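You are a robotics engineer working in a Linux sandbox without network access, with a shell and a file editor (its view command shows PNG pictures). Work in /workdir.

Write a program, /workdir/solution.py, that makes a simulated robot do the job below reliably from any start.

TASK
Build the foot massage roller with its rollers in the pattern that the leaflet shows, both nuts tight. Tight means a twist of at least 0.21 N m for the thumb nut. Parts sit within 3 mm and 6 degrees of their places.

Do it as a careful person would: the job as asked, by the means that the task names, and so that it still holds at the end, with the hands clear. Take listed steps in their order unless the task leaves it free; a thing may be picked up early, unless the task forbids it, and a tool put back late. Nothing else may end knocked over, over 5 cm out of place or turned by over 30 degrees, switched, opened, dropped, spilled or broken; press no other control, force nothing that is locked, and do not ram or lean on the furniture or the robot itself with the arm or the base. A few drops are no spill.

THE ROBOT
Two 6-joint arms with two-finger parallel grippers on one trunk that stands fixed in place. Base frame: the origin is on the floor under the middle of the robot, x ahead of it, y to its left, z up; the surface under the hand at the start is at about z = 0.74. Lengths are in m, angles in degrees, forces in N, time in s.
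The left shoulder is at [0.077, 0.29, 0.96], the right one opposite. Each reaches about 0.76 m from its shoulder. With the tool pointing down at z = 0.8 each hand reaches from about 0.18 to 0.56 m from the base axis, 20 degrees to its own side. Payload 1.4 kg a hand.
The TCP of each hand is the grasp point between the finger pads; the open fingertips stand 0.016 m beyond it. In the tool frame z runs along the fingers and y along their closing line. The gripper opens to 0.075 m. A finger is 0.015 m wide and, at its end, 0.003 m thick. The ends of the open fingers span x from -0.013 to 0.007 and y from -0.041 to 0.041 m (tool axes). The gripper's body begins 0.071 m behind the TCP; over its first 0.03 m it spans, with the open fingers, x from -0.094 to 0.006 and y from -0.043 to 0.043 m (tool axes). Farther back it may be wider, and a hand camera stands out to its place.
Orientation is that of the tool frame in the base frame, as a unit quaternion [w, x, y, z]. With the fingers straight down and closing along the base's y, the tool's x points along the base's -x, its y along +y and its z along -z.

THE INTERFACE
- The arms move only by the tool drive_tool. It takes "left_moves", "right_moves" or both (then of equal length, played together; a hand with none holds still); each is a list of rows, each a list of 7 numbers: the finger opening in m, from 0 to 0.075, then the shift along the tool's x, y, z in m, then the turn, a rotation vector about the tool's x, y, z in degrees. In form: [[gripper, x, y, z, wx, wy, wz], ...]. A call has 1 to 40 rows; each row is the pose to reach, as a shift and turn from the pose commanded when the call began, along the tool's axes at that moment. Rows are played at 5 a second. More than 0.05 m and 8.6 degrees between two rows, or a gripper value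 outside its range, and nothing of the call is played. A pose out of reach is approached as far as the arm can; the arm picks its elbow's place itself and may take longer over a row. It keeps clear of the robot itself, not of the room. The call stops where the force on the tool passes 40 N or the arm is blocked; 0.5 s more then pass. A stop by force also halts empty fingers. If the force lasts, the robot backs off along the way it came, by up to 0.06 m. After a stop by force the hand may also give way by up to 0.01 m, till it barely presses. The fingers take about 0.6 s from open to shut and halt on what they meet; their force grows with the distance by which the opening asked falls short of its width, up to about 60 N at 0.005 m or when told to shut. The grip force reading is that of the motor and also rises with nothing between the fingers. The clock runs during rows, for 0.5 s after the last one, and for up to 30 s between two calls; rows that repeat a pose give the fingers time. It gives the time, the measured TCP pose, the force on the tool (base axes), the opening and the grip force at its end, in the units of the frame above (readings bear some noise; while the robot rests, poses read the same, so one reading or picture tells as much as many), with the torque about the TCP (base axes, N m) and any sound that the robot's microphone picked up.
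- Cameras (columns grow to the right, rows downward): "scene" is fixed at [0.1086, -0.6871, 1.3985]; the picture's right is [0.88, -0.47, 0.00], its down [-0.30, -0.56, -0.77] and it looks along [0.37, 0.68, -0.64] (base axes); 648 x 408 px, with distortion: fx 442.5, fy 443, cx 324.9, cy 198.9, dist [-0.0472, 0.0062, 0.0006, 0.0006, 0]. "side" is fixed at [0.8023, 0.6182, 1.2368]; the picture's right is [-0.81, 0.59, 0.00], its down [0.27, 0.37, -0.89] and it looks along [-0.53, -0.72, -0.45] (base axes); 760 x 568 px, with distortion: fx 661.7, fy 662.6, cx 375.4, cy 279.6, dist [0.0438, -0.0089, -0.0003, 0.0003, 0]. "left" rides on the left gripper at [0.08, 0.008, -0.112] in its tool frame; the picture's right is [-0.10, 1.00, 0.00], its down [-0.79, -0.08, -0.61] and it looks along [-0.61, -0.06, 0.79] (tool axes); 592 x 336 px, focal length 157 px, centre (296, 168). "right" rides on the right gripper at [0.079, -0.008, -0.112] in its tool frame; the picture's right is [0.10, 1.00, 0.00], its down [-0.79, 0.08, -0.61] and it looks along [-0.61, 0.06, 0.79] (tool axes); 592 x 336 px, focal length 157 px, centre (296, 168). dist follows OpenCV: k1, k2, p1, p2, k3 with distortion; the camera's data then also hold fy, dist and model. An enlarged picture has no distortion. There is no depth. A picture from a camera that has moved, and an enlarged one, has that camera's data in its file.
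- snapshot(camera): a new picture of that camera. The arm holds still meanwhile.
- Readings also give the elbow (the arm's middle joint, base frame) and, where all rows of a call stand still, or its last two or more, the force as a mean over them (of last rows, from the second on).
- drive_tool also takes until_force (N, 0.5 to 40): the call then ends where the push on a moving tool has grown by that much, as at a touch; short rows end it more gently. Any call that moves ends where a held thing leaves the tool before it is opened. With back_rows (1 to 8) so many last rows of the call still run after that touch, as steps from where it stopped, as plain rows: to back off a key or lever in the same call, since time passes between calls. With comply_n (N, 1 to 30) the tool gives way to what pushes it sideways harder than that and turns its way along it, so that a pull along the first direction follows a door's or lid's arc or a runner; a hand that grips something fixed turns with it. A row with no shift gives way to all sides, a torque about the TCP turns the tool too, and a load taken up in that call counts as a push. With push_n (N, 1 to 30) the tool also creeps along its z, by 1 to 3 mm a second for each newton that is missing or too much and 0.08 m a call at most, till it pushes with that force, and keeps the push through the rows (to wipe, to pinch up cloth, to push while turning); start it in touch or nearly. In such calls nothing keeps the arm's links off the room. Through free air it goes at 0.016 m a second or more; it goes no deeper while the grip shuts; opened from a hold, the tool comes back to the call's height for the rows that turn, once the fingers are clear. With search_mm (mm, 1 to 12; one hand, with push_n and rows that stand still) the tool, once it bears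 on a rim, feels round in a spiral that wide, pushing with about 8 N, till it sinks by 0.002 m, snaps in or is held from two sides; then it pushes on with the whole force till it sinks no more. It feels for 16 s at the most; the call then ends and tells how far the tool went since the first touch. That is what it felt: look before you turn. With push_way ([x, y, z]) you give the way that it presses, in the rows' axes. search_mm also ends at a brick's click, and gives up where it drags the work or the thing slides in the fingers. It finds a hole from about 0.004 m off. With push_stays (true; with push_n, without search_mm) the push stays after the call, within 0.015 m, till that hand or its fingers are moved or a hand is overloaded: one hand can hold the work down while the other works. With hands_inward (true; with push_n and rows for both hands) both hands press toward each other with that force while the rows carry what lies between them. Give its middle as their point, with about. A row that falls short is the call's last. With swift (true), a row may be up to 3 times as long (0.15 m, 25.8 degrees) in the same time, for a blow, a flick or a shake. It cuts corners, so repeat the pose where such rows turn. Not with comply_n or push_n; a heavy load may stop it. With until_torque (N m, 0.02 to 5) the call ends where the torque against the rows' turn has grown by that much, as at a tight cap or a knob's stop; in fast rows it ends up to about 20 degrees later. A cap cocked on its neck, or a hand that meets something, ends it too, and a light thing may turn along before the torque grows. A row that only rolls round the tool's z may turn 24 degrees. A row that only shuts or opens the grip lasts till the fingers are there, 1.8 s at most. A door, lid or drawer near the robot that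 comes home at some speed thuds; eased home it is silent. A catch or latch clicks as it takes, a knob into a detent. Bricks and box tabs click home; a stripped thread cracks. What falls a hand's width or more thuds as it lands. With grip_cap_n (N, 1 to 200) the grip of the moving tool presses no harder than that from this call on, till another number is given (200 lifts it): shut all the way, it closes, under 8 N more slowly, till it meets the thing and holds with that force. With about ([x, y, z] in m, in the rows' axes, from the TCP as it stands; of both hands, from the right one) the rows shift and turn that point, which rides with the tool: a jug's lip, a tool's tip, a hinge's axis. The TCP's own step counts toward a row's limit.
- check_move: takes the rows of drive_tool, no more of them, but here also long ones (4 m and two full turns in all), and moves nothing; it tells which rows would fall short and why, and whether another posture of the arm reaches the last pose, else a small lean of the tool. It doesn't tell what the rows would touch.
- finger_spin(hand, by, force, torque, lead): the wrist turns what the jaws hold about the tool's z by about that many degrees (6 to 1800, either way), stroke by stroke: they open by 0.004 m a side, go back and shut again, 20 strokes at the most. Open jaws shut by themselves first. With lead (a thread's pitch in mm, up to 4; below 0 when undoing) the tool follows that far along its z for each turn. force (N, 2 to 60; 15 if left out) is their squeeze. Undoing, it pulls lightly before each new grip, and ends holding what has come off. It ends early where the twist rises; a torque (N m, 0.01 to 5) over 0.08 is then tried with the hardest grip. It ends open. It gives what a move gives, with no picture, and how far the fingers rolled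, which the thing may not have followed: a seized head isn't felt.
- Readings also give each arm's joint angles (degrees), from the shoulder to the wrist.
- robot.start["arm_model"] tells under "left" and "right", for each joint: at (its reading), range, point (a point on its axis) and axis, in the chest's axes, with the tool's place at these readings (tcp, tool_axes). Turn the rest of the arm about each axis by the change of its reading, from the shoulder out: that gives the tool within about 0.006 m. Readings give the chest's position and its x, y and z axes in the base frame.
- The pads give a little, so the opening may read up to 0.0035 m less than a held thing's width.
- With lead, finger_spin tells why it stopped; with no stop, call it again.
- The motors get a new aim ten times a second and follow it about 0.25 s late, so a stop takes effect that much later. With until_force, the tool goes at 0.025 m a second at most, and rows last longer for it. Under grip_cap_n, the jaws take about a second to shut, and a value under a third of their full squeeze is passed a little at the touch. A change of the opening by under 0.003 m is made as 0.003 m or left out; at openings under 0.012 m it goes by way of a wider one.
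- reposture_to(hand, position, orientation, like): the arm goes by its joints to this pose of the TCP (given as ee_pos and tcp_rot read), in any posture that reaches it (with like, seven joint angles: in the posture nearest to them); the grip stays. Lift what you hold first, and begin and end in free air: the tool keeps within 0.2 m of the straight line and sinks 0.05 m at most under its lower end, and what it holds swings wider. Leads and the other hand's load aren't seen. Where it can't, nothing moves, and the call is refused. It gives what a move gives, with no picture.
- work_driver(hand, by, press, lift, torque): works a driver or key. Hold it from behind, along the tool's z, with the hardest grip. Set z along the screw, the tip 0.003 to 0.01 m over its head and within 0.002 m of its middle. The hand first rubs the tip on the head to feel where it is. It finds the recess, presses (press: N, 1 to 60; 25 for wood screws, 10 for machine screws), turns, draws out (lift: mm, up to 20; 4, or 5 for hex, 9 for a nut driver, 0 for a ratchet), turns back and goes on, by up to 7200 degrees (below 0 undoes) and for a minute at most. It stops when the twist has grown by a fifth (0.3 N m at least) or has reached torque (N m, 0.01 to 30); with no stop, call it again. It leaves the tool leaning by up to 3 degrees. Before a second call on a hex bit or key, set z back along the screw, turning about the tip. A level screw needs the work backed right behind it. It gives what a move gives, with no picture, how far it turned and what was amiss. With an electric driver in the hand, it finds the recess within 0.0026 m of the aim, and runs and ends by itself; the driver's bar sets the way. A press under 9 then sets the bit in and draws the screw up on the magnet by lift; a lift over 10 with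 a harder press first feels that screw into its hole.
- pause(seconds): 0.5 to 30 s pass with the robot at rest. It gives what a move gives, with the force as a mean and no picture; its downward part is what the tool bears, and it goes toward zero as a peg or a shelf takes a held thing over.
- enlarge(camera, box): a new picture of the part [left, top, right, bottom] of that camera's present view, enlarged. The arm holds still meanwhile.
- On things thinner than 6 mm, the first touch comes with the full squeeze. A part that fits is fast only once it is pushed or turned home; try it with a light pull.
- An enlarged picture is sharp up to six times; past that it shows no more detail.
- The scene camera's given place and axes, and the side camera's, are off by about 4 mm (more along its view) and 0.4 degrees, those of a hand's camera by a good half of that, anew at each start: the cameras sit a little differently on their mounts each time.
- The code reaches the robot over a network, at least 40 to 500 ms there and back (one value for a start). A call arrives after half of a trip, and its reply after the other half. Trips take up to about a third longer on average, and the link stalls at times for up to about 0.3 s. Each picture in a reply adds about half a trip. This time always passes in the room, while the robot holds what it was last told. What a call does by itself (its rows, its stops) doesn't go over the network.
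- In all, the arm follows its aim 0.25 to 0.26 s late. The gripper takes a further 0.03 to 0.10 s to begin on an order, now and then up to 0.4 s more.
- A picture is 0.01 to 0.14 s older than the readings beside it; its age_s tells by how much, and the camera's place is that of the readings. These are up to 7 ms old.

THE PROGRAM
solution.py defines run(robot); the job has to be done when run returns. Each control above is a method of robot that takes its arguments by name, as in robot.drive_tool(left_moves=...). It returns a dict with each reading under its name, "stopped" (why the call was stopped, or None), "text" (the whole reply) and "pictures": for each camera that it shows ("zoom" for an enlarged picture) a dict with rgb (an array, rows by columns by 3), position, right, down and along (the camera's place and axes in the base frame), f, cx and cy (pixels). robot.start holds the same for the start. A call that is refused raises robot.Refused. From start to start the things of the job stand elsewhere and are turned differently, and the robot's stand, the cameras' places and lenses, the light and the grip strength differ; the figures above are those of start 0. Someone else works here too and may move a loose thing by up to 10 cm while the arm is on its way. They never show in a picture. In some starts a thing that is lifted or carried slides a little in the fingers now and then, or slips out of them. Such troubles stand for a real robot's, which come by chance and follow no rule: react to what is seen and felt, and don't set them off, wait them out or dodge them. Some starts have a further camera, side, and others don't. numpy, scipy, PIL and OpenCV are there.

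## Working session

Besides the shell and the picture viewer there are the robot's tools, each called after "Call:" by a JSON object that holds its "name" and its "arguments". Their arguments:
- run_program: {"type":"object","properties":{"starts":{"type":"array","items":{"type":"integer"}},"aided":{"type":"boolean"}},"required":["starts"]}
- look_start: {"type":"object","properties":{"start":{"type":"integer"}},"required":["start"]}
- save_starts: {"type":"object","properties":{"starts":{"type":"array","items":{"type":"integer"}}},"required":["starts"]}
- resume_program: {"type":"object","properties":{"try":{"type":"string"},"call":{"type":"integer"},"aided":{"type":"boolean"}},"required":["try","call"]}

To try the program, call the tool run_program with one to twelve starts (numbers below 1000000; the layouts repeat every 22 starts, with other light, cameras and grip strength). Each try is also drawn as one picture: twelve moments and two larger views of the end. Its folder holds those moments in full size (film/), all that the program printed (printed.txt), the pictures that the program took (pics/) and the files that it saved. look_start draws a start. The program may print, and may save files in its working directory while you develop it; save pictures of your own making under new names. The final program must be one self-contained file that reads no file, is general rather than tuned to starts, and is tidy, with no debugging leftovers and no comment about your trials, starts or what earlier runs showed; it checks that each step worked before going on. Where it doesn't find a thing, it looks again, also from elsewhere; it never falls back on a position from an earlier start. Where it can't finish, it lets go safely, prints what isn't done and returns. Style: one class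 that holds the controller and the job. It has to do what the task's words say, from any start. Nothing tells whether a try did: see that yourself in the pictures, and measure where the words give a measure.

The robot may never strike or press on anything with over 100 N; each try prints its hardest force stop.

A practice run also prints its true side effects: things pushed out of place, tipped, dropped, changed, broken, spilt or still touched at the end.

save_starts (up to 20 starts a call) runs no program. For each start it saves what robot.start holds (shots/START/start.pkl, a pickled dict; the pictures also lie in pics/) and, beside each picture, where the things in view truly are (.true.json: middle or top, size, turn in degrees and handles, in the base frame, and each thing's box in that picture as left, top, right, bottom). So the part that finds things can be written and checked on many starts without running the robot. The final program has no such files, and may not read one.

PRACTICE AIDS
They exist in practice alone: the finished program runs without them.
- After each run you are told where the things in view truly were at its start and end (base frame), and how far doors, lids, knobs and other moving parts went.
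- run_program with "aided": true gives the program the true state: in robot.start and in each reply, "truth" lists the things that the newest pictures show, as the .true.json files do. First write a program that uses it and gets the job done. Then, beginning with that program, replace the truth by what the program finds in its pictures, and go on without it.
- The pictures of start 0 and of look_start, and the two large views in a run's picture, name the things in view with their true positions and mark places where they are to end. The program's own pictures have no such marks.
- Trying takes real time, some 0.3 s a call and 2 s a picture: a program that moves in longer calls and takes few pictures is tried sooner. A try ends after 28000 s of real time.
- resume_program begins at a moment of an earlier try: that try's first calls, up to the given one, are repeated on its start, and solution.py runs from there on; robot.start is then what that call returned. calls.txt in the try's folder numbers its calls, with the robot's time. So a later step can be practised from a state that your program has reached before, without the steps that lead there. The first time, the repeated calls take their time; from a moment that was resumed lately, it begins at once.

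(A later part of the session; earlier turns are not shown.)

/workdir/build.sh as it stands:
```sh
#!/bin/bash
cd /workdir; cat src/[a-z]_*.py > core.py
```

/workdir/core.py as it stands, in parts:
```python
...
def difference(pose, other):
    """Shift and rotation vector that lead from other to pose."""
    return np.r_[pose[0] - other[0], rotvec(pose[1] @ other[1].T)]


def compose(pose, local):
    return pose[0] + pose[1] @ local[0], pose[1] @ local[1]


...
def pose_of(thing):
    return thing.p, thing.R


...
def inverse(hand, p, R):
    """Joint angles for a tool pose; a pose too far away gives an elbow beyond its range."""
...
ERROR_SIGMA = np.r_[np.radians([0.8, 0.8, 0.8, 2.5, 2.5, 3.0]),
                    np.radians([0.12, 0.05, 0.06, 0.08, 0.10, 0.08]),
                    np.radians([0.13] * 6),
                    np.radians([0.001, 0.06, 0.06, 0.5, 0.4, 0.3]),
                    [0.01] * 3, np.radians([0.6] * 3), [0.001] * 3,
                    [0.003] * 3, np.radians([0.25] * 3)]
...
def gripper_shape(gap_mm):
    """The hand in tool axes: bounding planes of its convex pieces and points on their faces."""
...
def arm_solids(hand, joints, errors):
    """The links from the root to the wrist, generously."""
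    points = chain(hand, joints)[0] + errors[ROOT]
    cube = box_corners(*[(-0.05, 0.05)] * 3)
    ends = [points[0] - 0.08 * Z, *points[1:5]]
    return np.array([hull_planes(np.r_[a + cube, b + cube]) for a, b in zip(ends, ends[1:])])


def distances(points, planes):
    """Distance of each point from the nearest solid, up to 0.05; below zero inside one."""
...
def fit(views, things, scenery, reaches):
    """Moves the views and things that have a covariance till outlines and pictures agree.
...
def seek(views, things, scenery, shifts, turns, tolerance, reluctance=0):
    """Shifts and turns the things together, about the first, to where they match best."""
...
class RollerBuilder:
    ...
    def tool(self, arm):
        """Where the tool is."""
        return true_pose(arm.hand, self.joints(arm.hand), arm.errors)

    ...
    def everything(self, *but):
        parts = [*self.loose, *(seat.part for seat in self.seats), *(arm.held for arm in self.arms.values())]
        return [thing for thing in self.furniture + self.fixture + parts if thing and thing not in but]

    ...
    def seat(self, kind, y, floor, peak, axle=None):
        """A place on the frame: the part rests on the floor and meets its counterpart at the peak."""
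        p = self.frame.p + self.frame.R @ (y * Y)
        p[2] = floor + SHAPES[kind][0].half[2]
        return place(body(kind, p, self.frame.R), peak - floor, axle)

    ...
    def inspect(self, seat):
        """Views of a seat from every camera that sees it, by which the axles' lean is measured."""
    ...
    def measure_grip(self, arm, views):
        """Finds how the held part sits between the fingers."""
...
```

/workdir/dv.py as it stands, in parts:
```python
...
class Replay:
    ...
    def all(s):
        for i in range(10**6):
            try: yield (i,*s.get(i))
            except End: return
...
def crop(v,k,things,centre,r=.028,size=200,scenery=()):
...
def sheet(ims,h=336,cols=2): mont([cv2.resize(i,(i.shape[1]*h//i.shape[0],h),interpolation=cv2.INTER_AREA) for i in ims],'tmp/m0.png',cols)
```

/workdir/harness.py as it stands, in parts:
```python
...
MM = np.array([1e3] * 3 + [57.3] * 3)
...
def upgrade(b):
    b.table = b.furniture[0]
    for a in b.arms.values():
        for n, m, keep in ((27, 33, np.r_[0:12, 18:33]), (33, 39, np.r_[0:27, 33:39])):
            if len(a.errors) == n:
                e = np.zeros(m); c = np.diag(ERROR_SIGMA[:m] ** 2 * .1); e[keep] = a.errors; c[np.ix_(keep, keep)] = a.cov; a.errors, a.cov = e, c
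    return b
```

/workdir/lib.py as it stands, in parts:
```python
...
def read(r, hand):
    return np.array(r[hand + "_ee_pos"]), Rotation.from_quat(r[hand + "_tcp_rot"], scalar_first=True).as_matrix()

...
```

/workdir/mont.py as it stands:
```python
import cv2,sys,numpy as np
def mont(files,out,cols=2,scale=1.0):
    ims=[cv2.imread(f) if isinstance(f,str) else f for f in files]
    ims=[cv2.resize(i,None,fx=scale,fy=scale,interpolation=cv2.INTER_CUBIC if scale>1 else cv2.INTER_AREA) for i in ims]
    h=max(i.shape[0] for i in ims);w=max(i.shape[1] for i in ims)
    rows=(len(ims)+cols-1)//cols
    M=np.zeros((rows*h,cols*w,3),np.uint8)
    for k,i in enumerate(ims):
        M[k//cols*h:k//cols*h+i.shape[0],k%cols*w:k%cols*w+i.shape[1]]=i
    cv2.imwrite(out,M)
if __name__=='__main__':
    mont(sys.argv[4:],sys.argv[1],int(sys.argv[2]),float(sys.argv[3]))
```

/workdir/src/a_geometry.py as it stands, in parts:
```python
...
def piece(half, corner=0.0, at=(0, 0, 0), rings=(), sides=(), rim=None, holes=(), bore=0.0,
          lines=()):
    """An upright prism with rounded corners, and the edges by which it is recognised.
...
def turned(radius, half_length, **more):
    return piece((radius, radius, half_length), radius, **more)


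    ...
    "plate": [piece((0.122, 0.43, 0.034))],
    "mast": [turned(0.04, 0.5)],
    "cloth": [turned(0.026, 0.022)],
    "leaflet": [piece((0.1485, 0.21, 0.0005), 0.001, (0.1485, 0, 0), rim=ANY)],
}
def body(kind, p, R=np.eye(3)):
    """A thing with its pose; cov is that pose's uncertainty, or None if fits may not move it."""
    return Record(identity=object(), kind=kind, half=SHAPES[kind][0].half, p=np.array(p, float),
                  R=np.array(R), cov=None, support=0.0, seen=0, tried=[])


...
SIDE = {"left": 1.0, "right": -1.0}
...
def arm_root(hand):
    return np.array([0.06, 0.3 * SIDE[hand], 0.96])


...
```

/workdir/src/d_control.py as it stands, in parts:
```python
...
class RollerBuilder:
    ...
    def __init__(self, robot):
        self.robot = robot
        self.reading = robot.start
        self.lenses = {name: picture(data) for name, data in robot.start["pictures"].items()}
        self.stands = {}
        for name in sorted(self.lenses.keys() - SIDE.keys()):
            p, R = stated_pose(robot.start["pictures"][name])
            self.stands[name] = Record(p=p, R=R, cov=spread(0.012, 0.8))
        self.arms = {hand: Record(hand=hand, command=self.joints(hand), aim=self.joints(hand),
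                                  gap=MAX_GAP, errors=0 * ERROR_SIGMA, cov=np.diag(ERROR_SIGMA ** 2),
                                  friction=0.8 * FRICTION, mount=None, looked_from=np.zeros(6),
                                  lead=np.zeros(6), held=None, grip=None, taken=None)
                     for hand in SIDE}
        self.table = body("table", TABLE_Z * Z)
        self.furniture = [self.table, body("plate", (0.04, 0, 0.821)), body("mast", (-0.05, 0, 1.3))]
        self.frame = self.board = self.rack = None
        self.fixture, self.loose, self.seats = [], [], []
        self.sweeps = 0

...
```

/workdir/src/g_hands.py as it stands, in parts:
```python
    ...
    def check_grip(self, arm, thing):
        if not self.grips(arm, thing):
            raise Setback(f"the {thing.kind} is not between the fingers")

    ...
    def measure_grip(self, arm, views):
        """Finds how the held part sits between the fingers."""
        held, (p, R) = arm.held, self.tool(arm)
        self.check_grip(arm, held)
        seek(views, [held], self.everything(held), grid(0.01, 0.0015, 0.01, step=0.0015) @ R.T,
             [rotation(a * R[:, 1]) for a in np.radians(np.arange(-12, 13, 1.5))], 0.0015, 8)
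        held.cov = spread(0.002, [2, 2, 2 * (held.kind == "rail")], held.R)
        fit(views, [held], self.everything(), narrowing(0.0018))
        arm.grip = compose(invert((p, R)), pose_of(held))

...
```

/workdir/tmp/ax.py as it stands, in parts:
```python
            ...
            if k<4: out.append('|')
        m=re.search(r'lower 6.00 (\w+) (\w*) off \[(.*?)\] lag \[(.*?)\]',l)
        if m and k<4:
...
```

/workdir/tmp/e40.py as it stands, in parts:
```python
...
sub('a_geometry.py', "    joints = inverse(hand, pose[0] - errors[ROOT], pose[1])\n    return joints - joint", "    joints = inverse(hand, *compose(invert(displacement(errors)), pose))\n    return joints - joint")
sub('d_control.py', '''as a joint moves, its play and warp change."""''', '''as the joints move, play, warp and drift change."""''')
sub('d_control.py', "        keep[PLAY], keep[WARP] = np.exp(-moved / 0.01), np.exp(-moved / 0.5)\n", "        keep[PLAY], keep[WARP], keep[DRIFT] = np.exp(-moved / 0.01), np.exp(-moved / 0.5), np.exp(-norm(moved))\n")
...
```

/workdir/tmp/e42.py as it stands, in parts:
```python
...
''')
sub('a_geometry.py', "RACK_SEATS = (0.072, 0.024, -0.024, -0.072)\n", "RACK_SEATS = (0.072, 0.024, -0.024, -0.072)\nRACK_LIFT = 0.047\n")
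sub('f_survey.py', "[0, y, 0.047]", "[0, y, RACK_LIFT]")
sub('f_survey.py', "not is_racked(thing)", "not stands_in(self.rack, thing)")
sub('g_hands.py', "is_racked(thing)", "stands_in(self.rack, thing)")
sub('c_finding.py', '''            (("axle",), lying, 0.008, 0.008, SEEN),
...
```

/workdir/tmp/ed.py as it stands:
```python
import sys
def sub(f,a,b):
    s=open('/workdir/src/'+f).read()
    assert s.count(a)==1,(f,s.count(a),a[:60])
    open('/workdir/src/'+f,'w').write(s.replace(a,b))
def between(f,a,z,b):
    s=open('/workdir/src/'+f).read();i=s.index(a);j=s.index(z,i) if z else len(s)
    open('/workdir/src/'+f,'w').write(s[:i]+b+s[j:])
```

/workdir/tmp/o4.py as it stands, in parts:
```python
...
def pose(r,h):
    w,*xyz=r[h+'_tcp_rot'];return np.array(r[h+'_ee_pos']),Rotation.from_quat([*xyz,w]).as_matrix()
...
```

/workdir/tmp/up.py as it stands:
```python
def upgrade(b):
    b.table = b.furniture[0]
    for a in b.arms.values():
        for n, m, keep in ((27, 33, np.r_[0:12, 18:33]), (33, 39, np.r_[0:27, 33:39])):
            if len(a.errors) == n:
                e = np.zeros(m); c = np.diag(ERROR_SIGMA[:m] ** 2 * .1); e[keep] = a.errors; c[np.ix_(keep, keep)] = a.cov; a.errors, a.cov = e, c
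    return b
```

```bash
cd /workdir && for r in 034_start*; do :; done; for r in runs/034*; do echo $r; awk '/choose/{k=$4} / lower 6.00/{ if (k<4) print k, $0}' $r/notes.txt | sed 's/lower 6.00//; s/lag.*\] \[/ [/; s/  */ /g' | cut -c1-90; done
```

```text
runs/034_start100
0 80 t122 True pushed off [-0.49 -0.25 2.8 ] [-3.3, -1.0, 0.2] 7.00
1 111 t153 False pushed off [ 2.41 1.1 13.93] [0.7, -0.4, 7.4] 6.90
1 134 t171 False pushed off [ 3.82 0.9 13.61] [-1.1, -0.1, 6.1] 6.90
1 145 t178 False pushed off [ 4.24 2.87 13.81] [-0.4, 0.9, 6.6] 6.90
1 159 t189 False pushed off [ 1.85 1.61 13.31] [-1.0, 0.3, 7.7] 6.90
1 172 t199 True pushed off [-1.26 0.04 5.77] [0.1, -1.0, 1.6] 6.90
2 213 t243 False pushed off [ 3.8 3.19 14.31] [0.0, 0.7, 4.8] 6.90
2 232 t256 True pushed off [-1.08 -0.33 5.08] [-2.8, -0.9, 0.3] 6.90
3 263 t290 True pushed off [-0.42 -0.56 8.89] [-0.8, -0.8, 0.6] 7.00
runs/034_start102
0 71 t120 True pushed off [-0.55 -1.06 5.14] [-0.5, -1.3, 0.2] 7.00
1 101 t154 True pushed off [-0.85 0.59 4.31] [-0.9, -0.7, 1.1] 6.80
2 124 t180 True off [0.25 0.02 6.58] [-0.3, 0.7, 1.5] 6.80
3 149 t210 True off [ 0.02 -0.02 6.57] [0.4, 0.3, 1.5] 6.80
runs/034_start103
0 79 t117 True pushed off [-0.32 1.12 5.08] [-0.4, -0.7, 1.6] 7.00
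1 111 t148 True off [ 0.04 -0.04 5.37] [0.5, 0.1, 0.9] 7.00
2 144 t182 True off [-0.51 0.79 7.72] [0.9, -0.1, 1.3] 7.00
3 197 t231 True off [-0.39 -0.28 5.28] [0.7, 0.3, 0.9] 7.00
runs/034_start46
0 92 t132 False pushed off [ 3.39 4.42 14.17] [-0.4, -2.4, 2.9] 6.80
0 117 t150 True pushed off [-1.03 -0.1 8.25] [0.2, 0.2, 0.2] 6.80
1 158 t194 True pushed off [ 0.14 -0.31 6.22] [4.3, 4.3, 1.4] 6.80
2 207 t242 True pushed off [ 0.16 -1.72 3.76] [-0.3, -0.1, 1.0] 6.80
3 244 t279 True pushed off [ 0.27 -0.76 3.99] [-1.3, -1.1, 0.4] 6.80
runs/034_start50
0 77 t130 False pushed off [ 1.8 1.98 13.65] [-1.0, -2.7, 1.5] 6.90
0 100 t150 False pushed off [ 2.58 2.32 14.26] [-4.5, -4.7, 1.0] 6.90
0 129 t177 True pushed off [-1.34 -0.95 4.79] [-1.7, -1.6, 0.7] 6.90
1 164 t218 False pushed off [ 4.28 4.28 14.15] [2.5, 0.6, 2.4] 6.90
1 199 t249 True pushed off [-0.96 -1.45 3.29] [-2.3, -2.4, 0.1] 6.90
2 227 t281 True pushed off [-1.89 -0.53 5.85] [-0.3, 0.2, 1.6] 6.60
3 256 t313 False pushed off [ 1.97 4.21 13.51] [-2.4, -0.1, 4.0] 6.60
3 295 t347 False pushed off [ 3.67 4.23 14.3 ] [-2.3, -2.0, 2.8] 6.60
3 334 t380 False pushed off [ 3.69 2.77 14.6 ] [-0.8, -1.0, 1.7] 6.60
3 351 t392 False pushed off [ 1.89 3.08 13.82] [-0.7, -0.7, 3.0] 6.60
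3 367 t407 True pushed off [-2.72 -0.76 4.29] [-0.3, -0.1, 1.6] 6.60
runs/034_start66
0 82 t124 True pushed off [-1. -0.56 5.76] [-2.4, -1.6, 0.6] 6.90
1 177 t254 True pushed off [-0.46 0.41 4.06] [-0.8, -0.1, 1.6] 6.90
2 203 t282 True off [-0.42 0.36 4.98] [0.1, 0.7, 1.9] 6.90
3 237 t323 False pushed off [ 2.78 0.33 12.05] [-2.7, -1.5, 3.5] 6.70
3 263 t344 True pushed off [-0.12 -0.54 5.71] [-1.2, -2.1, 2.3] 6.70
runs/034_start69
0 78 t113 False pushed off [ 3.6 4.31 13.55] [-0.2, 0.4, 6.7] 7.00
0 92 t120 True pushed off [-1.02 -1.14 5.98] [-2.7, -1.2, 0.4] 7.00
1 131 t160 True pushed off [-0.94 -0.2 2.86] [-1.8, -1.3, 0.1] 6.90
2 156 t184 True off [ 0.91 -0.7 5.9 ] [-0.9, 0.2, 1.1] 6.80
runs/034_start71
0 75 t138 True off [-0.84 0.77 4.96] [-0.5, -0.5, 1.8] 6.80
1 124 t196 True off [ 0.04 -0.94 7.12] [-0.3, 0.5, 1.6] 6.80
2 156 t239 False pushed off [ 3.18 1.3 13.73] [0.2, 1.2, 8.2] 6.80
2 176 t259 False pushed off [ 4.28 1.73 14.15] [-0.2, 0.2, 7.3] 6.80
2 192 t273 True off [-0.19 0.56 5.67] [-0.1, -0.2, 1.4] 6.80
3 226 t319 True pushed off [-0.55 -0.43 5.18] [1.0, 0.5, 2.2] 6.80
runs/034_start74
0 79 t141 False pushed off [ 2.92 3.31 13.33] [-3.5, -2.9, 2.1] 7.00
0 105 t167 False pushed off [ 3.37 4.25 13.24] [0.2, -1.5, 2.3] 7.00
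0 124 t187 False pushed off [ 5.84 4.12 12.91] [1.1, 1.9, 2.2] 7.00
0 141 t206 False pushed off [ 4.1 2.14 13.28] [-0.3, 0.5, 2.1] 7.00
0 158 t220 False pushed off [ 4.8 1.68 13.32] [-0.8, 0.0, 2.4] 7.00
0 169 t230 False pushed off [ 3.74 2.73 13.2 ] [-2.2, -1.6, 1.6] 7.00
0 198 t258 True pushed off [-0.61 -0.89 6.24] [1.4, 2.1, 1.4] 7.00
1 235 t306 True pushed off [-1.18 -1.5 2.68] [-4.9, -2.1, 0.2] 7.00
2 278 t360 True pushed off [-0.47 -1.56 4.08] [-0.3, -0.1, 0.7] 7.00
3 324 t415 True off [-0.98 -0.38 7.61] [0.8, 0.6, 1.8] 7.00
runs/034_start77
0 77 t127 True off [ 0.05 -0.09 7.2 ] [0.1, 0.3, 1.2] 6.60
1 119 t176 False pushed off [ 1.79 0.85 14.15] [0.6, 0.7, 5.2] 6.60
1 146 t201 False pushed off [ 6.05 3.52 14.38] [1.3, 0.9, 3.6] 6.60
1 160 t213 True pushed off [-0.69 -0.58 8.2 ] [-4.4, -2.5, 1.2] 6.60
2 223 t280 True pushed off [-0.92 -0.86 4.34] [-1.4, -0.8, 0.5] 7.00
3 250 t310 True off [-0.76 -0.04 6.99] [2.1, -0.3, 1.6] 6.60
runs/034_start80
0 89 t122 True pushed off [ 0.26 -1.21 6.59] [-1.0, -0.5, 1.5] 7.00
1 188 t255 True off [-0.15 0.14 6.47] [0.7, 0.5, 1.6] 6.70
2 213 t280 True off [-0.39 -0.38 4.98] [3.1, 0.5, 1.3] 7.00
3 239 t312 False pushed off [ 2.13 2.6 15.13] [0.1, -1.5, 4.5] 6.50
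3 255 t322 False pushed off [ 3.8 3.37 15.53] [-1.4, 1.8, 3.7] 6.50
3 280 t338 True pushed off [-0.15 0.96 3.21] [-0.2, -1.4, 1.6] 6.50
runs/034_start91
0 96 t144 True off [-0.44 -0.34 4.71] [-0.9, -0.7, 0.8] 6.90
1 126 t179 True pushed off [-0.15 -0.84 4.27] [-0.8, -0.7, 0.4] 6.90
2 156 t213 True pushed off [0.11 0.02 4.15] [-1.0, 0.4, 0.4] 7.00
3 190 t252 False pushed off [ 2.69 1.05 13.76] [-0.3, 1.1, 7.7] 6.90
3 204 t263 True off [-0.86 0.1 5.95] [-0.5, 1.1, 1.8] 6.90
```

```bash
cd /workdir && awk '$1>=335 && $1<=460' runs/034_start102/notes.txt | cut -c1-170 | head -30; cat tmp/tx.py; ./py tmp/tx.py 034_start102:348,349,402,403 034_start80:484| cut -c1-700
```

```text
337 t451 part knobbly True 0.61 0.80 83 [-0.48  0.67  0.14 -0.13  0.33 -0.  ]
337 t451 MARK 10
337 t451 choose 10 knobbly up [-0.15 -0.19 -0.  ] right (10, 0.008, 0) 2.38 2.93 0.00 -270
341 t459 reg right 0.29 0.27 0.29 0.00
346 t466  settle 11.86 4 1.12
348 t470 pick 0.86 26.80 [ 0.94 -0.61 -0.    0.   -0.   -0.  ]
348 t470 MARK held
349 t470 SETBACK a place is out of the right hand's reach
349 t470 MARK setback
395 t530 part knobbly False 0.36 0.54 400 [ 0.1  -0.33 -0.61 -0.35  0.45 -0.  ]
395 t530 stock True 9 9
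395 t530 choose 10 knobbly up [-0.15 -0.19 -0.  ] right (10, 0.008, 0) 2.32 2.93 0.00 -270
400 t542  settle 11.18 1 0.67
402 t545 pick 0.84 26.80 [-5.65 -1.29 -0.   -0.    0.    0.  ]
402 t545 MARK held
403 t546 SETBACK a place is out of the right hand's reach
403 t546 MARK setback
449 t607 part knobbly False 0.35 0.54 425 [ 0.05 -0.24 -0.65 -0.55 -0.03 -0.  ]
449 t607 stock True 9 9
449 t607 choose 10 knobbly up [-0.14 -0.19 -0.  ] right (10, 0.008, 0) 2.26 2.93 0.00 -270
456 t620  settle 11.36 3 0.43
458 t624 pick 0.87 26.80 [-5.24 -0.56 -0.01 -0.   -0.   -0.  ]
458 t624 MARK held
from dv import *
for a in sys.argv[1:]:
    run,ks=a.split(':');R=Replay(run)
    for i in ks.split(','):
        n,k,r=R.get(int(i));h=list(k)[0].split('_')[0]
        print(run,i,[(a,np.shape(v)) for a,v in k.items()],' | '.join(l for l in r['text'].split('\n') if not any(w in l for w in ('force','torque:','gap','chest','icture','elbow','time','_rot','allow')) and not l.startswith('left_' if h=='right' else 'right_'))[:600])
034_start102 348 [('right_moves', (7, 7))] right_ee_pos: [0.2425, -0.3136, 0.8303] | right_joint angles: [-2.2, -10.3, 0.0, 149.2, 29.8, 91.7, -2.3]
034_start102 349 [('right_moves', (20, 7))] right_ee_pos: [0.2425, -0.3136, 0.8303] | right_joint angles: [-2.2, -10.3, 0.0, 149.2, 29.8, 91.7, -2.3] | right hand out of reach, approached as far as the arm can: row 1 (row 1: the arm would meet the robot's body; short by 0.031 m and 0.0 degrees)
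034_start102 402 [('right_moves', (7, 7))] right_ee_pos: [0.2462, -0.314, 0.8333] | right_joint angles: [-2.5, -10.7, 0.0, 148.7, 30.0, 91.3, -2.7]
034_start102 403 [('right_moves', (20, 7))] right_ee_pos: [0.2467, -0.3137, 0.8376] | right_joint angles: [-2.3, -11.2, 0.0, 147.9, 31.3, 91.4, -2.6] | right hand out of reach, approached as far as the arm can: row 1 (row 1: the arm would meet the robot's body; short by 0.027 m and 0.0 degrees)
034_start80 484 [('right_moves', (19, 7))] right_ee_pos: [0.2418, -0.3139, 0.828] | right_joint angles: [-2.4, -10.8, 0.0, 150.3, 28.5, 91.7, -2.2] | right hand out of reach, approached as far as the arm can: row 1 (row 1: the arm would meet the robot's body; short by 0.029 m and 0.0 degrees)
```

```bash
cd /workdir && cat > tmp/sc.py <<'EOF'
from dv import *
import re
pts=gripper_shape(30)[1];cam=pts[pts[:,0]>.05]
def rp(r,h):
    w,*xyz=r[h+'_tcp_rot'];return np.array(r[h+'_ee_pos']),Rotation.from_quat([*xyz,w]).as_matrix()
def d(h,pose):
    j=inverse(h,*pose);S=arm_solids(h,j,0*ERROR_SIGMA);P=pose[0]+cam@pose[1].T
    return [round(distances(P,S[k:k+1]).min()*1e3) for k in (0,1)]
for run in sorted(glob.glob('runs/'+sys.argv[1])):
    R=Replay(run[5:]);o=[];prev=R.start
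    for i,n,k,r in R.all():
        if n!='drive_tool' or 'text' not in r: continue
        h=list(k)[0].split('_')[0];p=rp(r,h)
        if 'body' in r['text']: print('  ',run[-3:],i,h,p[0],d(h,p),re.findall(r'\(row.*?\)',r['text'])[0][:90])
        elif p[0][0]<.33: o.append((min(d(h,p)),i))
    print(run[-3:],sorted(o)[:6])
EOF
(./py tmp/sc.py '034*' > tmp/o1.txt 2>&1 & ./py tmp/sc.py '032*' > tmp/o2.txt 2>&1; wait; cat tmp/o1.txt tmp/o2.txt | cut -c1-170)
```

```text
100 [(50, 583), (50, 586), (50, 587), (50, 588), (50, 589)]
   102 339 right [ 0.24 -0.31  0.83] [-15, -15] (row 9: the arm would meet the robot's body; short by 0.006 m and 2.0 degrees)
   102 349 right [ 0.24 -0.31  0.83] [-17, -17] (row 1: the arm would meet the robot's body; short by 0.031 m and 0.0 degrees)
   102 403 right [ 0.25 -0.31  0.84] [-14, -14] (row 1: the arm would meet the robot's body; short by 0.027 m and 0.0 degrees)
102 [(-17, 348), (-17, 350), (-15, 342), (-15, 352), (-15, 399), (-15, 402)]
103 [(-6, 281), (-6, 285), (-4, 282), (-3, 283), (-3, 284), (-2, 278)]
t46 [(39, 664), (42, 658), (42, 661), (49, 424), (50, 11), (50, 13)]
t50 [(50, 570), (50, 573), (50, 574), (50, 575), (50, 576), (50, 577)]
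t66 [(42, 921), (43, 924), (44, 918), (48, 340), (48, 922), (48, 923)]
t69 [(50, 10), (50, 26), (50, 28), (50, 30), (50, 189), (50, 191)]
t71 [(29, 476), (29, 479), (31, 473), (34, 29), (34, 477), (34, 478)]
t74 []
t77 [(50, 619), (50, 622), (50, 623), (50, 624), (50, 625), (50, 649)]
   t80 476 right [ 0.24 -0.31  0.83] [-14, -14] (row 10: the arm would meet the robot's body; short by 0.003 m and 1.0 degrees)
   t80 483 right [ 0.24 -0.31  0.83] [-19, -19] (row 6: the arm would meet the robot's body; short by 0.005 m and 0.0 degrees)
   t80 484 right [ 0.24 -0.31  0.83] [-19, -19] (row 1: the arm would meet the robot's body; short by 0.029 m and 0.0 degrees)
   t80 485 right [ 0.24 -0.31  0.83] [-19, -19] (row 1: the arm would meet the robot's body; short by 0.003 m and 1.0 degrees)
t80 [(-18, 479), (-17, 480), (-16, 481), (-16, 482), (-14, 487), (-8, 488)]
t91 [(50, 11), (50, 29), (50, 214), (50, 217), (50, 218), (50, 219)]
t46 [(39, 660), (41, 654), (42, 657), (49, 756), (49, 1211), (49, 1668)]
t50 [(50, 423), (50, 426), (50, 427), (50, 428), (50, 429)]
t53 [(50, 311), (50, 314), (50, 315), (50, 316), (50, 317), (50, 443)]
t54 [(27, 877), (27, 881), (29, 874), (35, 878), (38, 879), (38, 880)]
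t56 [(50, 638), (50, 641), (50, 642), (50, 643), (50, 644), (50, 645)]
t57 [(42, 442), (42, 449), (44, 445), (46, 784), (47, 774), (49, 771)]
t59 [(34, 27), (34, 75), (34, 456), (34, 780), (34, 822), (34, 906)]
t60 [(50, 498), (50, 501), (50, 502), (50, 503), (50, 504), (50, 505)]
t61 [(-4, 318), (-3, 314), (0, 311), (0, 315), (1, 316), (1, 317)]
t63 [(37, 707), (37, 710), (38, 704), (39, 470), (40, 474), (41, 467)]
t64 [(33, 1031), (34, 1034), (40, 1028), (42, 357), (42, 361), (42, 1033)]
t65 [(38, 476), (41, 31), (42, 920), (44, 911), (44, 914), (46, 915)]
```

```bash
cd /workdir/tmp && cat > e45.py <<'EOF'
from ed import *
sub('a_geometry.py', '''    "mast": [turned(0.04, 0.5)],
''', '''    "mast": [turned(0.04, 0.5)],
    "shoulder": [piece((0.062, 0.05, 0.11), at=(0.012, 0, -0.02))],
''')
sub('d_control.py', '''body("mast", (-0.05, 0, 1.3))]
''', '''body("mast", (-0.05, 0, 1.3)),
                          *(body("shoulder", arm_root(hand)) for hand in SIDE)]
''')
EOF
python3 e45.py; cd ..; ./build.sh; sed -i 's/^    b.table = b.furniture\[0\]/&\n    if not any(t.kind == "shoulder" for t in b.furniture): b.furniture += [body("shoulder", arm_root(hand)) for hand in SIDE]/' harness.py tmp/up.py; (./py tmp/p4.py 034_start102 034_start103 034_start71 > tmp/o1.txt 2>&1 & ./py tmp/p4.py 034_start80 032_start61 032_start65 > tmp/o2.txt 2>&1; wait; cat tmp/o1.txt tmp/o2.txt); awk '$1>=812 && $1<=900' runs/034_start50/notes.txt | cut -c1-170 | head -50
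```

```text
02 [ 0.42 -0.13] 707 [1.   1.01 1.06] 21 [-31. -23. -18.] [-14. -13.  -6.]
03 [ 0.4  -0.12] 635 [0.98 1.01 1.17] 21 [-15.   8.  15.] [-22. -19. -13.] putflr:26/35 nochoice
71 [ 0.39 -0.12] 686 [0.97 1.   1.06] 22 [-29. -14.  20.] [-24. -15.  -9.]
80 [ 0.4  -0.12] 715 [1.   1.01 1.04] 21 [-23. -18. -17.] [-14. -13.  -6.]
61 [ 0.4  -0.12] 703 [1.   1.01 1.06] 21 [-31. -19. -12.] [-21. -20. -17.]
65 [ 0.39 -0.02] 771 [1.   1.01 1.04] 21 [-19. -18.  15.] [-15. -14.  -9.]
816 t1004 part ribbed True 0.65 0.84 153 [ 0.1  -0.13  0.6  -0.19  0.56 -0.  ]
816 t1004 MARK 16
816 t1004 choose 16 rail up [ 0.06  0.01 -0.01] left (30, 0.008, 0) 3.87 2.50 0.00 -90
819 t1011 reg left 0.44 0.84 0.86 10.56
821 t1016  settle 14.49 1 1.12
823 t1020 pick 0.90 43.20 [ 0.29  0.21  0.09 -0.    0.   -0.06]
823 t1020 MARK held
828 t1023  seen ['le', 'ri', 'sc', 'si'] [ 1.88  2.91 -6.98 -1.25  1.18  0.81] 549 0.38
834 t1032  settle 3.60 6 0.50
838 t1032  seen ['le', 'ri', 'sc', 'si'] [ 1.54  1.66  0.33 -0.09 -0.07  0.45] 546 0.36
844 t1041  settle 2.80 6 0.38
848 t1041  seen ['le', 'ri', 'sc', 'si'] [ 2.41  0.97  2.98 -0.49 -0.35  0.63] 541 0.38
852 t1048  settle 3.57 4 0.67
856 t1048  seen ['le', 'ri', 'sc', 'si'] [3.21 1.36 1.7  0.04 0.02 0.06] 531 0.52
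863 t1059  settle 4.04 7 0.64
864 t1060  lower 17.50 True  off [ 0.77  0.07 20.18] lag [ 1.25 -0.22  2.67 -0.12 -0.1   0.2 ] [4.2, -1.7, 3.5] 43.20
866 t1064  lower 0.00 False pushed off [ 1.36 -1.11 16.81] lag [ 0.39 -1.06 16.77 -0.43 -0.73  0.  ] [2.3, 0.1, 9.7] 43.20
870 t1064  seen ['le', 'ri', 'sc', 'si'] [ 0.58  0.84  3.25  4.42 -0.11 -0.81] 526 0.72
875 t1068  seen ['le', 'ri', 'sc', 'si'] [-0.8  -2.24 -2.93  0.09  0.25 -0.28] 529 0.70
883 t1079  settle 1.37 8 1.19
884 t1081  lower 17.50 True  off [-0.12 -0.85 17.51] lag [0.18 0.16 0.02 0.07 0.28 0.03] [-0.2, 0.3, 0.6] 43.20
885 t1083  lower 0.00 True  off [-0.27 -0.8  -0.19] lag [-0.05  0.01 -0.17  0.09  0.28  0.02] [0.1, -0.2, -0.3] 43.20
889 t1086 reg left 0.59 0.61 0.61 0.51
891 t1086 reg scene 0.62 0.40 0.40 0.07
892 t1086 part rail True 0.66 0.76 544 [ 0.19  0.27 -0.19 -0.07  0.83 -0.04]
892 t1086 MARK 17
892 t1086 choose 17 nut up [-0.05 -0.2  -0.01] left (30, 0.008, 0) 3.56 3.45 0.00 30
900 t1101  settle 10.87 3 0.92
```

```bash
cd /workdir && cat > tmp/v9.py <<'EOF'
from tmp.q1 import *
run,call,k=sys.argv[1],int(sys.argv[2]),int(sys.argv[3])
b=at(run,call);R=b.robot;seat=b.seats[k];arm=next(a for a in b.arms.values() if a.held);ims=[]
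for n in range(int(sys.argv[4])):
    while R.get(R.i+1)[0]=='drive_tool': b.reading=R.drive_tool()
    arm.held.p,arm.held.R=compose(b.tool(arm),arm.grip)
    p0=b.tool(arm)
    V=b.inspect(seat);print(R.i,'tool moved',difference(b.tool(arm),p0)*MM);b.measure_grip(arm,V)
    o=[]
    for v in V:
        t=body(arm.held.kind,*pose_of(arm.held));fit([v],[t],b.everything(arm.held),[.0006]);o.append((v.camera,round(t.support,2),round(getattr(v,'support',0),2)))
        ims.append(crop(v,0,[arm.held,b.frame],seat.p-.02*Z,.11,440,b.everything(arm.held,b.frame)))
    print(o)
sheet([i for i in ims if i is not None],440,4)
EOF
./py tmp/v9.py 034_start50 823 16 2 | sed 's/np.float64//g'
```

```text
828 tool moved [ 7.2   4.79  0.17 -0.1  -0.53  0.67]
[('left', (0.09), (0.67)), ('right', (0.21), (0.88)), ('scene', (0.85), (0.72)), ('side', (0.33), (0.82))]
838 tool moved [ 1.46  1.07  0.12  0.04 -0.07  0.22]
[('left', (0.11), (0.64)), ('right', (0.19), (0.85)), ('scene', (0.86), (0.82)), ('side', (0.26), (0.86))]
```

View /workdir/tmp/m0.png

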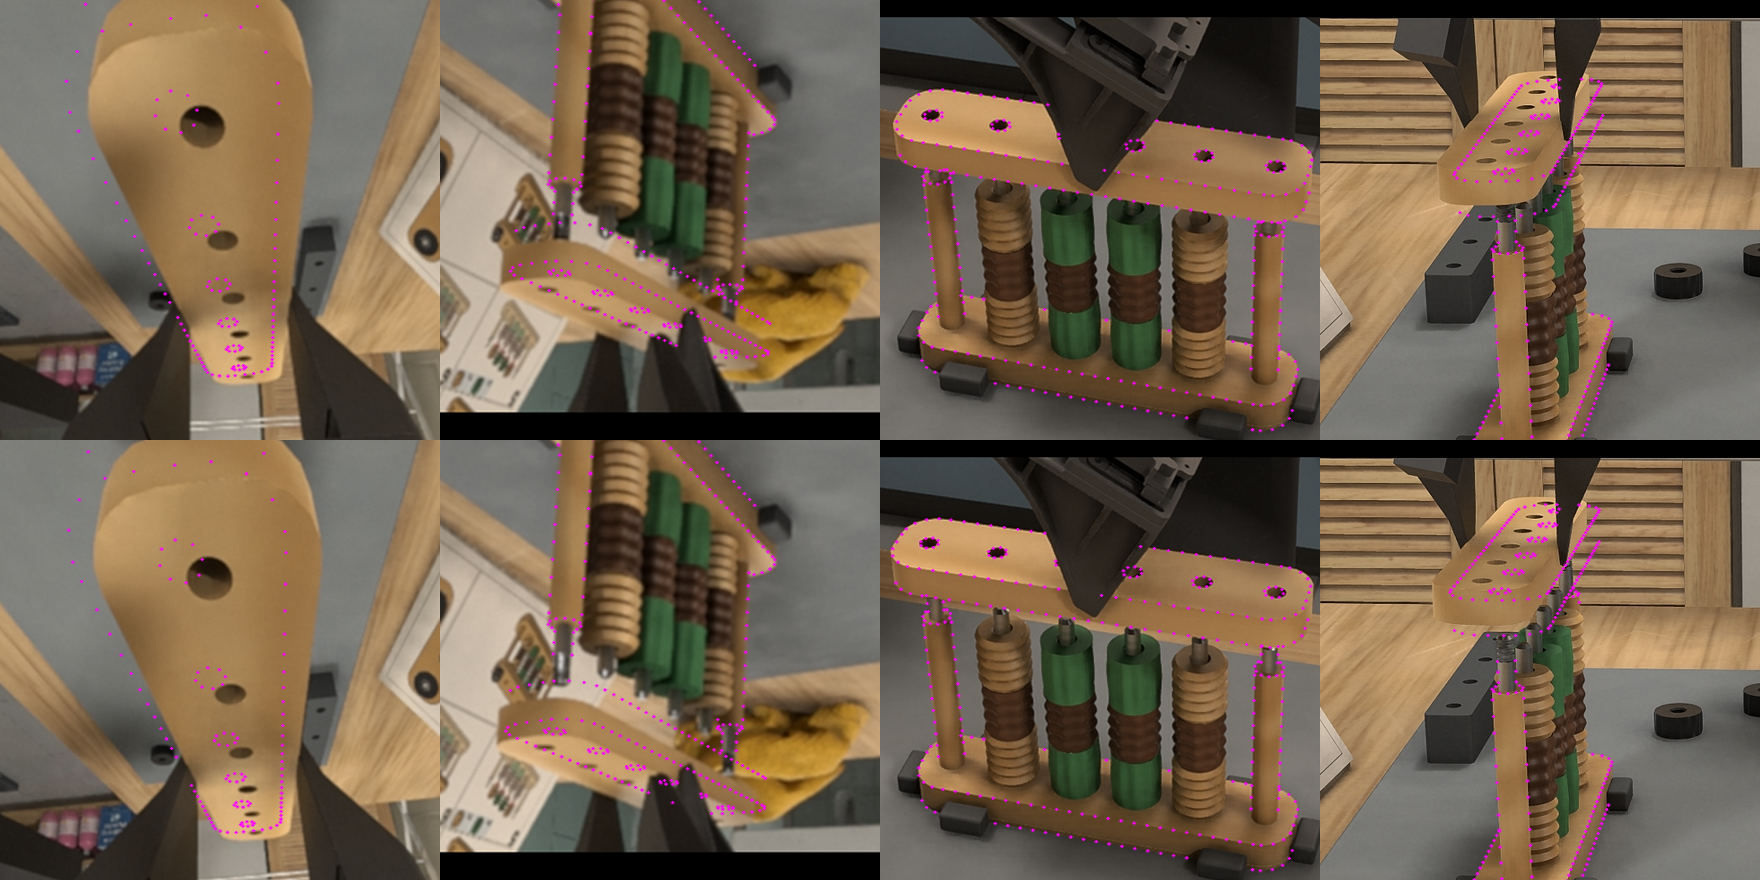

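```bash
cd /workdir/tmp && cat > e46.py <<'EOF'
from ed import *
sub('g_hands.py', '''        self.check_grip(arm, held)
        seek(views''', '''        self.check_grip(arm, held)
        held.p, held.R = compose((p, R), arm.grip)
        seek(views''')
EOF
python3 e46.py; cd ..; ./build.sh; cat > tmp/v10.py <<'EOF'
from tmp.q1 import *
import re
ims=[]
for a in sys.argv[1:]:
    run,c=a.split(':');c=int(c);L=open(f'runs/{run}/notes.txt').read().split('\n')
    call=max(int(l.split()[0]) for l in L if 'MARK held' in l and int(l.split()[0])<c)
    k=[l.split()[3] for l in L if ' choose ' in l and int(l.split()[0])<call][-1]
    b=at(run,call);R=b.robot;seat=b.seats[int(k)];arm=next(a for a in b.arms.values() if a.held)
    while R.i<c:
        while R.get(R.i+1)[0]=='drive_tool': b.reading=R.drive_tool()
        arm.held.p,arm.held.R=compose(b.tool(arm),arm.grip)
        p0=b.tool(arm);g=arm.grip
        V=b.inspect(seat);b.measure_grip(arm,V);o=[]
        for v in V:
            t=body(arm.held.kind,*pose_of(arm.held));fit([v],[t],b.everything(arm.held),[.0006]);o.append(f"{v.camera[:2]} {t.support:.2f}/{getattr(v,'support',0):.2f}")
        print(run[-3:],R.i,arm.held.kind,arm.hand,(b.tool(arm)[0]-p0[0])*1e3,difference(arm.grip,g)*MM,round(arm.held.support,2),*o)
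    ims+=[crop(v,0,[arm.held],arm.held.p,.035,260,b.everything(arm.held)) for v in (V+V)[:4]]
sheet([i if i is not None else np.zeros((260,260,3),np.uint8) for i in ims],260,4)
EOF
./py tmp/v10.py 034_start50:838 034_start50:620 034_start50:656 034_start50:304 034_start46:475 034_start102:257 034_start66:463 034_start91:484
```

```text
t50 828 rail left [7.2  4.79 0.17] [ 0.76  1.47  1.84  0.94 -1.   -0.44] 0.62 le 0.18/0.67 ri 0.37/0.88 sc 0.95/0.72 si 0.91/0.82
t50 838 rail left [1.45 1.07 0.12] [ 1.56  0.02 -0.56 -0.   -0.05 -0.15] 0.64 le 0.23/0.64 ri 0.38/0.85 sc 0.94/0.82 si 0.91/0.86
t50 620 knobbly left [0.52 5.17 1.32] [ 0.3  -0.05 -0.06 -0.16  0.59  0.27] 0.76 le 0.43/0.84 ri 0.40/0.84 sc 0.97/0.94 si 1.00/0.79
t50 656 ribbed left [ 3.91  3.94 -0.28] [-0.63 -0.    2.87 -0.21  0.33  0.08] 0.71 le 0.92/0.79 ri 0.42/0.87 sc 0.45/0.93 si 0.90/0.79
t50 248 axle right [-0.08  0.57 -0.18] [ 0.11 -1.24  0.67  0.11  0.22 -0.09] 0.91 le 0.92/0.84 ri 0.91/0.90 sc 0.91/0.92 si 0.92/0.78
t50 253 axle right [-0.03  0.36  0.  ] [ 0.72  0.95 -0.3  -0.03  0.01  0.03] 0.91 le 0.92/0.83 ri 0.88/0.89 sc 0.98/0.93 si 0.89/0.77
t50 260 axle right [ 0.38 -0.21  1.53] [-0.03 -0.3   0.19  0.03 -0.18 -0.02] 0.91 le 0.89/0.82 ri 0.85/0.87 sc 0.96/0.93 si 1.00/0.76
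t50 265 axle right [-1.24  0.71 -1.59] [-0.4   0.47  0.22 -0.02  0.05  0.02] 0.89 le 0.85/0.82 ri 0.85/0.90 sc 0.98/0.94 si 0.85/0.76
t50 276 axle right [ 0.31 -0.07  0.38] [ 0.06 -0.09 -0.3   0.01  0.09 -0.01] 0.96 le 0.92/0.83 ri 0.94/0.89 sc 0.98/0.93 si 0.95/0.76
t50 283 axle right [0.03 0.08 0.24] [ 0.05 -0.02  0.09 -0.03 -0.08  0.02] 0.95 le 0.92/0.83 ri 0.92/0.91 sc 1.00/0.93 si 1.00/0.76
t50 291 axle right [-0.17  0.07 -0.04] [-0.15 -0.05 -0.01  0.03  0.04 -0.02] 0.91 le 0.90/0.84 ri 0.84/0.89 sc 0.98/0.93 si 0.90/0.76
t50 299 axle right [ 1.   -0.58  1.21] [ 0.48 -0.39  0.17 -0.01  0.32  0.01] 0.88 le 0.95/0.82 ri 0.83/0.87 sc 0.96/0.92 si 0.87/0.78
t50 304 axle right [ 0.32 -1.29 -1.61] [ 3.58  0.09  4.91 -0.05 -0.35  0.05] 0.87 le 0.82/0.83 ri 0.80/0.89 sc 0.92/0.93 si 0.94/0.76
t46 470 knobbly right [ 0.94 -0.77  0.2 ] [-0.84 -0.21 -1.07  0.15 -0.79 -0.12] 0.66 le 0.52/0.85 ri 0.68/0.84 sc 0.90/0.89 si 0.00/0.87
t46 475 knobbly right [ 0.2   0.15 -0.28] [-0.46  0.78 -0.12 -0.38  0.3   0.32] 0.86 le 0.97/0.85 ri 0.73/0.88 sc 1.00/0.88 si 0.00/0.87
102 253 ribbed left [ 1.87  0.77 -0.4 ] [ 0.19 -0.04 -1.56  0.31 -1.97 -0.24] 0.78 le 0.88/0.83 ri 0.72/0.91 sc 0.73/0.87
102 257 ribbed left [-2.78 -1.36 -0.92] [ 0.22 -0.2   0.19 -0.42  1.41  0.33] 0.84 le 0.92/0.83 ri 0.82/0.89 sc 0.82/0.86
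t66 463 knobbly left [5.98 3.43 0.96] [-0.71 -0.04 -0.99  0.26  1.42 -0.15] 0.7 le 0.76/0.82 ri 0.65/0.91 sc 0.64/0.91
t91 484 ribbed left [ 6.44  2.35 -2.25] [ 0.55  0.06 -4.71  0.6   0.07 -0.35] 0.92 le 0.81/0.82 ri 1.00/0.91 sc 1.00/0.82 si 0.89/0.93
```

```bash
cd /workdir && ./py tmp/v9.py 034_start50 823 16 3 | sed 's/np.float64//g'; cat tmp/g1.py; ./py tmp/g1.py 034_start50 816 845 left
```

```text
828 tool moved [ 7.2   4.79  0.17 -0.1  -0.53  0.67]
[('left', (0.18), (0.67)), ('right', (0.37), (0.88)), ('scene', (0.95), (0.72)), ('side', (0.91), (0.82))]
838 tool moved [ 1.45  1.07  0.12  0.04 -0.07  0.22]
[('left', (0.23), (0.64)), ('right', (0.38), (0.85)), ('scene', (0.94), (0.82)), ('side', (0.91), (0.86))]
848 tool moved [ 0.01 -0.51  0.47 -0.02 -0.04 -0.03]
[('left', (0.26), (0.8)), ('right', (0.48), (0.86)), ('scene', (0.91), (0.81)), ('side', (0.92), (0.85))]
from dv import *
R=Replay(sys.argv[1]);h=sys.argv[4]
for i,n,k,r in R.all():
    if int(sys.argv[2])<=i<=int(sys.argv[3]) and n=='drive_tool' and h+'_moves' in k:
        m=k[h+'_moves'];print(i,len(m),'g%.0f'%(m[-1][0]*1e3),'gap %.1f'%(r[h+'_finger_gap']*1e3),r[h+'_grip_force'],np.array(r[h+'_ee_pos'])*1e3,np.delete(r[h+'_joint angles'],2),r[h+'_wrist_force'],r[h+'_wrist_torque'],(r['stopped'] or '')[:40],'OOR'*('out of reach' in r['text']))
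817 22 g49 gap 48.8 0.0 [565.   78.5 838.9] [ 20.1  59.   49.4  55.3  64.4 -69. ] [-0.3, -0.4, 1.7] [0.0, 0.02, 0.03]  
820 5 g49 gap 48.8 0.0 [571.7  87.9 822.6] [ 18.5  61.1  49.3  53.9  63.1 -70.1] [-5.1, 0.1, 2.7] [0.14, 0.19, 0.06]  
821 6 g49 gap 48.8 0.0 [572.   92.2 777.2] [ 18.2  64.5  52.9  47.6  63.4 -70. ] [-1.4, -0.6, 0.8] [-0.03, 0.05, 0.0]  
822 2 g0 gap 43.2 52.8 [572.   92.1 776.8] [ 18.2  64.5  53.1  47.4  63.5 -69.9] [1.2, -1.6, 2.3] [0.0, 0.13, -0.04]  
823 7 g0 gap 43.2 52.9 [571.2  92.6 822.7] [ 18.2  62.6  46.1  57.1  63.6 -70. ] [11.9, -3.1, -1.4] [-0.05, 0.06, -0.04]  
824 12 g0 gap 43.2 52.8 [508.3  81.4 921.4] [ 22.   41.8  61.5  60.6  64.7 -65.6] [5.5, -1.3, 0.5] [-0.01, 0.03, 0.01]  
829 2 g0 gap 43.2 53.3 [507.6  81.4 927.4] [ 22.5  40.1  63.2  59.3  66.2 -65.6] [8.0, -1.7, 1.5] [0.02, 0.09, -0.01]  
830 2 g0 gap 43.2 52.7 [505.7  79.7 927.1] [ 22.7  40.1  63.3  59.5  65.9 -65.7] [1.8, 0.1, -1.8] [-0.02, -0.04, 0.04]  
831 2 g0 gap 43.2 53.1 [506.3  80.7 927.1] [ 22.6  40.1  63.3  59.5  65.9 -65.2] [0.2, 0.2, -2.4] [0.04, 0.01, -0.01]  
832 2 g0 gap 43.2 53.1 [507.4  78.8 932.7] [ 22.7  40.   62.3  60.1  65.9 -65.9] [-0.1, 0.7, -1.9] [0.03, -0.03, 0.03]  
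833 2 g0 gap 43.2 53.0 [508.9  79.7 929.9] [ 22.5  40.1  62.8  59.2  65.9 -65.5] [1.0, -0.1, 0.2] [0.0, 0.0, -0.02]  
834 2 g0 gap 43.2 52.3 [507.8  78.6 930.8] [ 22.7  40.   62.7  59.4  65.9 -65.6] [-0.3, 0.1, -3.2] [0.0, -0.05, 0.01]  
839 2 g0 gap 43.2 53.1 [505.7  77.  930.2] [ 23.   40.   62.7  59.9  65.9 -65.9] [-3.0, 1.5, -1.0] [-0.01, -0.04, 0.0]  
840 2 g0 gap 43.2 52.5 [506.5  78.7 933.1] [ 22.8  40.   62.1  60.4  65.9 -65.7] [-3.2, 1.5, -1.4] [-0.01, -0.02, -0.03]  
841 2 g0 gap 43.2 53.6 [506.8  77.2 932. ] [ 22.9  40.1  62.2  60.1  65.8 -66.3] [1.0, -0.3, 0.6] [0.02, -0.01, 0.03]  
842 2 g0 gap 43.2 53.1 [505.5  78.  930.5] [ 22.9  40.1  62.6  60.1  65.9 -66. ] [2.6, -1.3, 0.2] [0.01, 0.0, -0.02]  
843 2 g0 gap 43.2 53.2 [508.1  76.5 933.5] [ 22.9  40.   62.1  59.8  65.8 -65.8] [-4.5, 1.6, -2.8] [0.01, 0.0, -0.01]  
844 2 g0 gap 43.2 52.6 [506.1  77.3 930.2] [ 22.9  40.1  62.6  59.9  65.9 -65.9] [1.0, 0.0, 0.3] [-0.04, 0.01, -0.04]  
```

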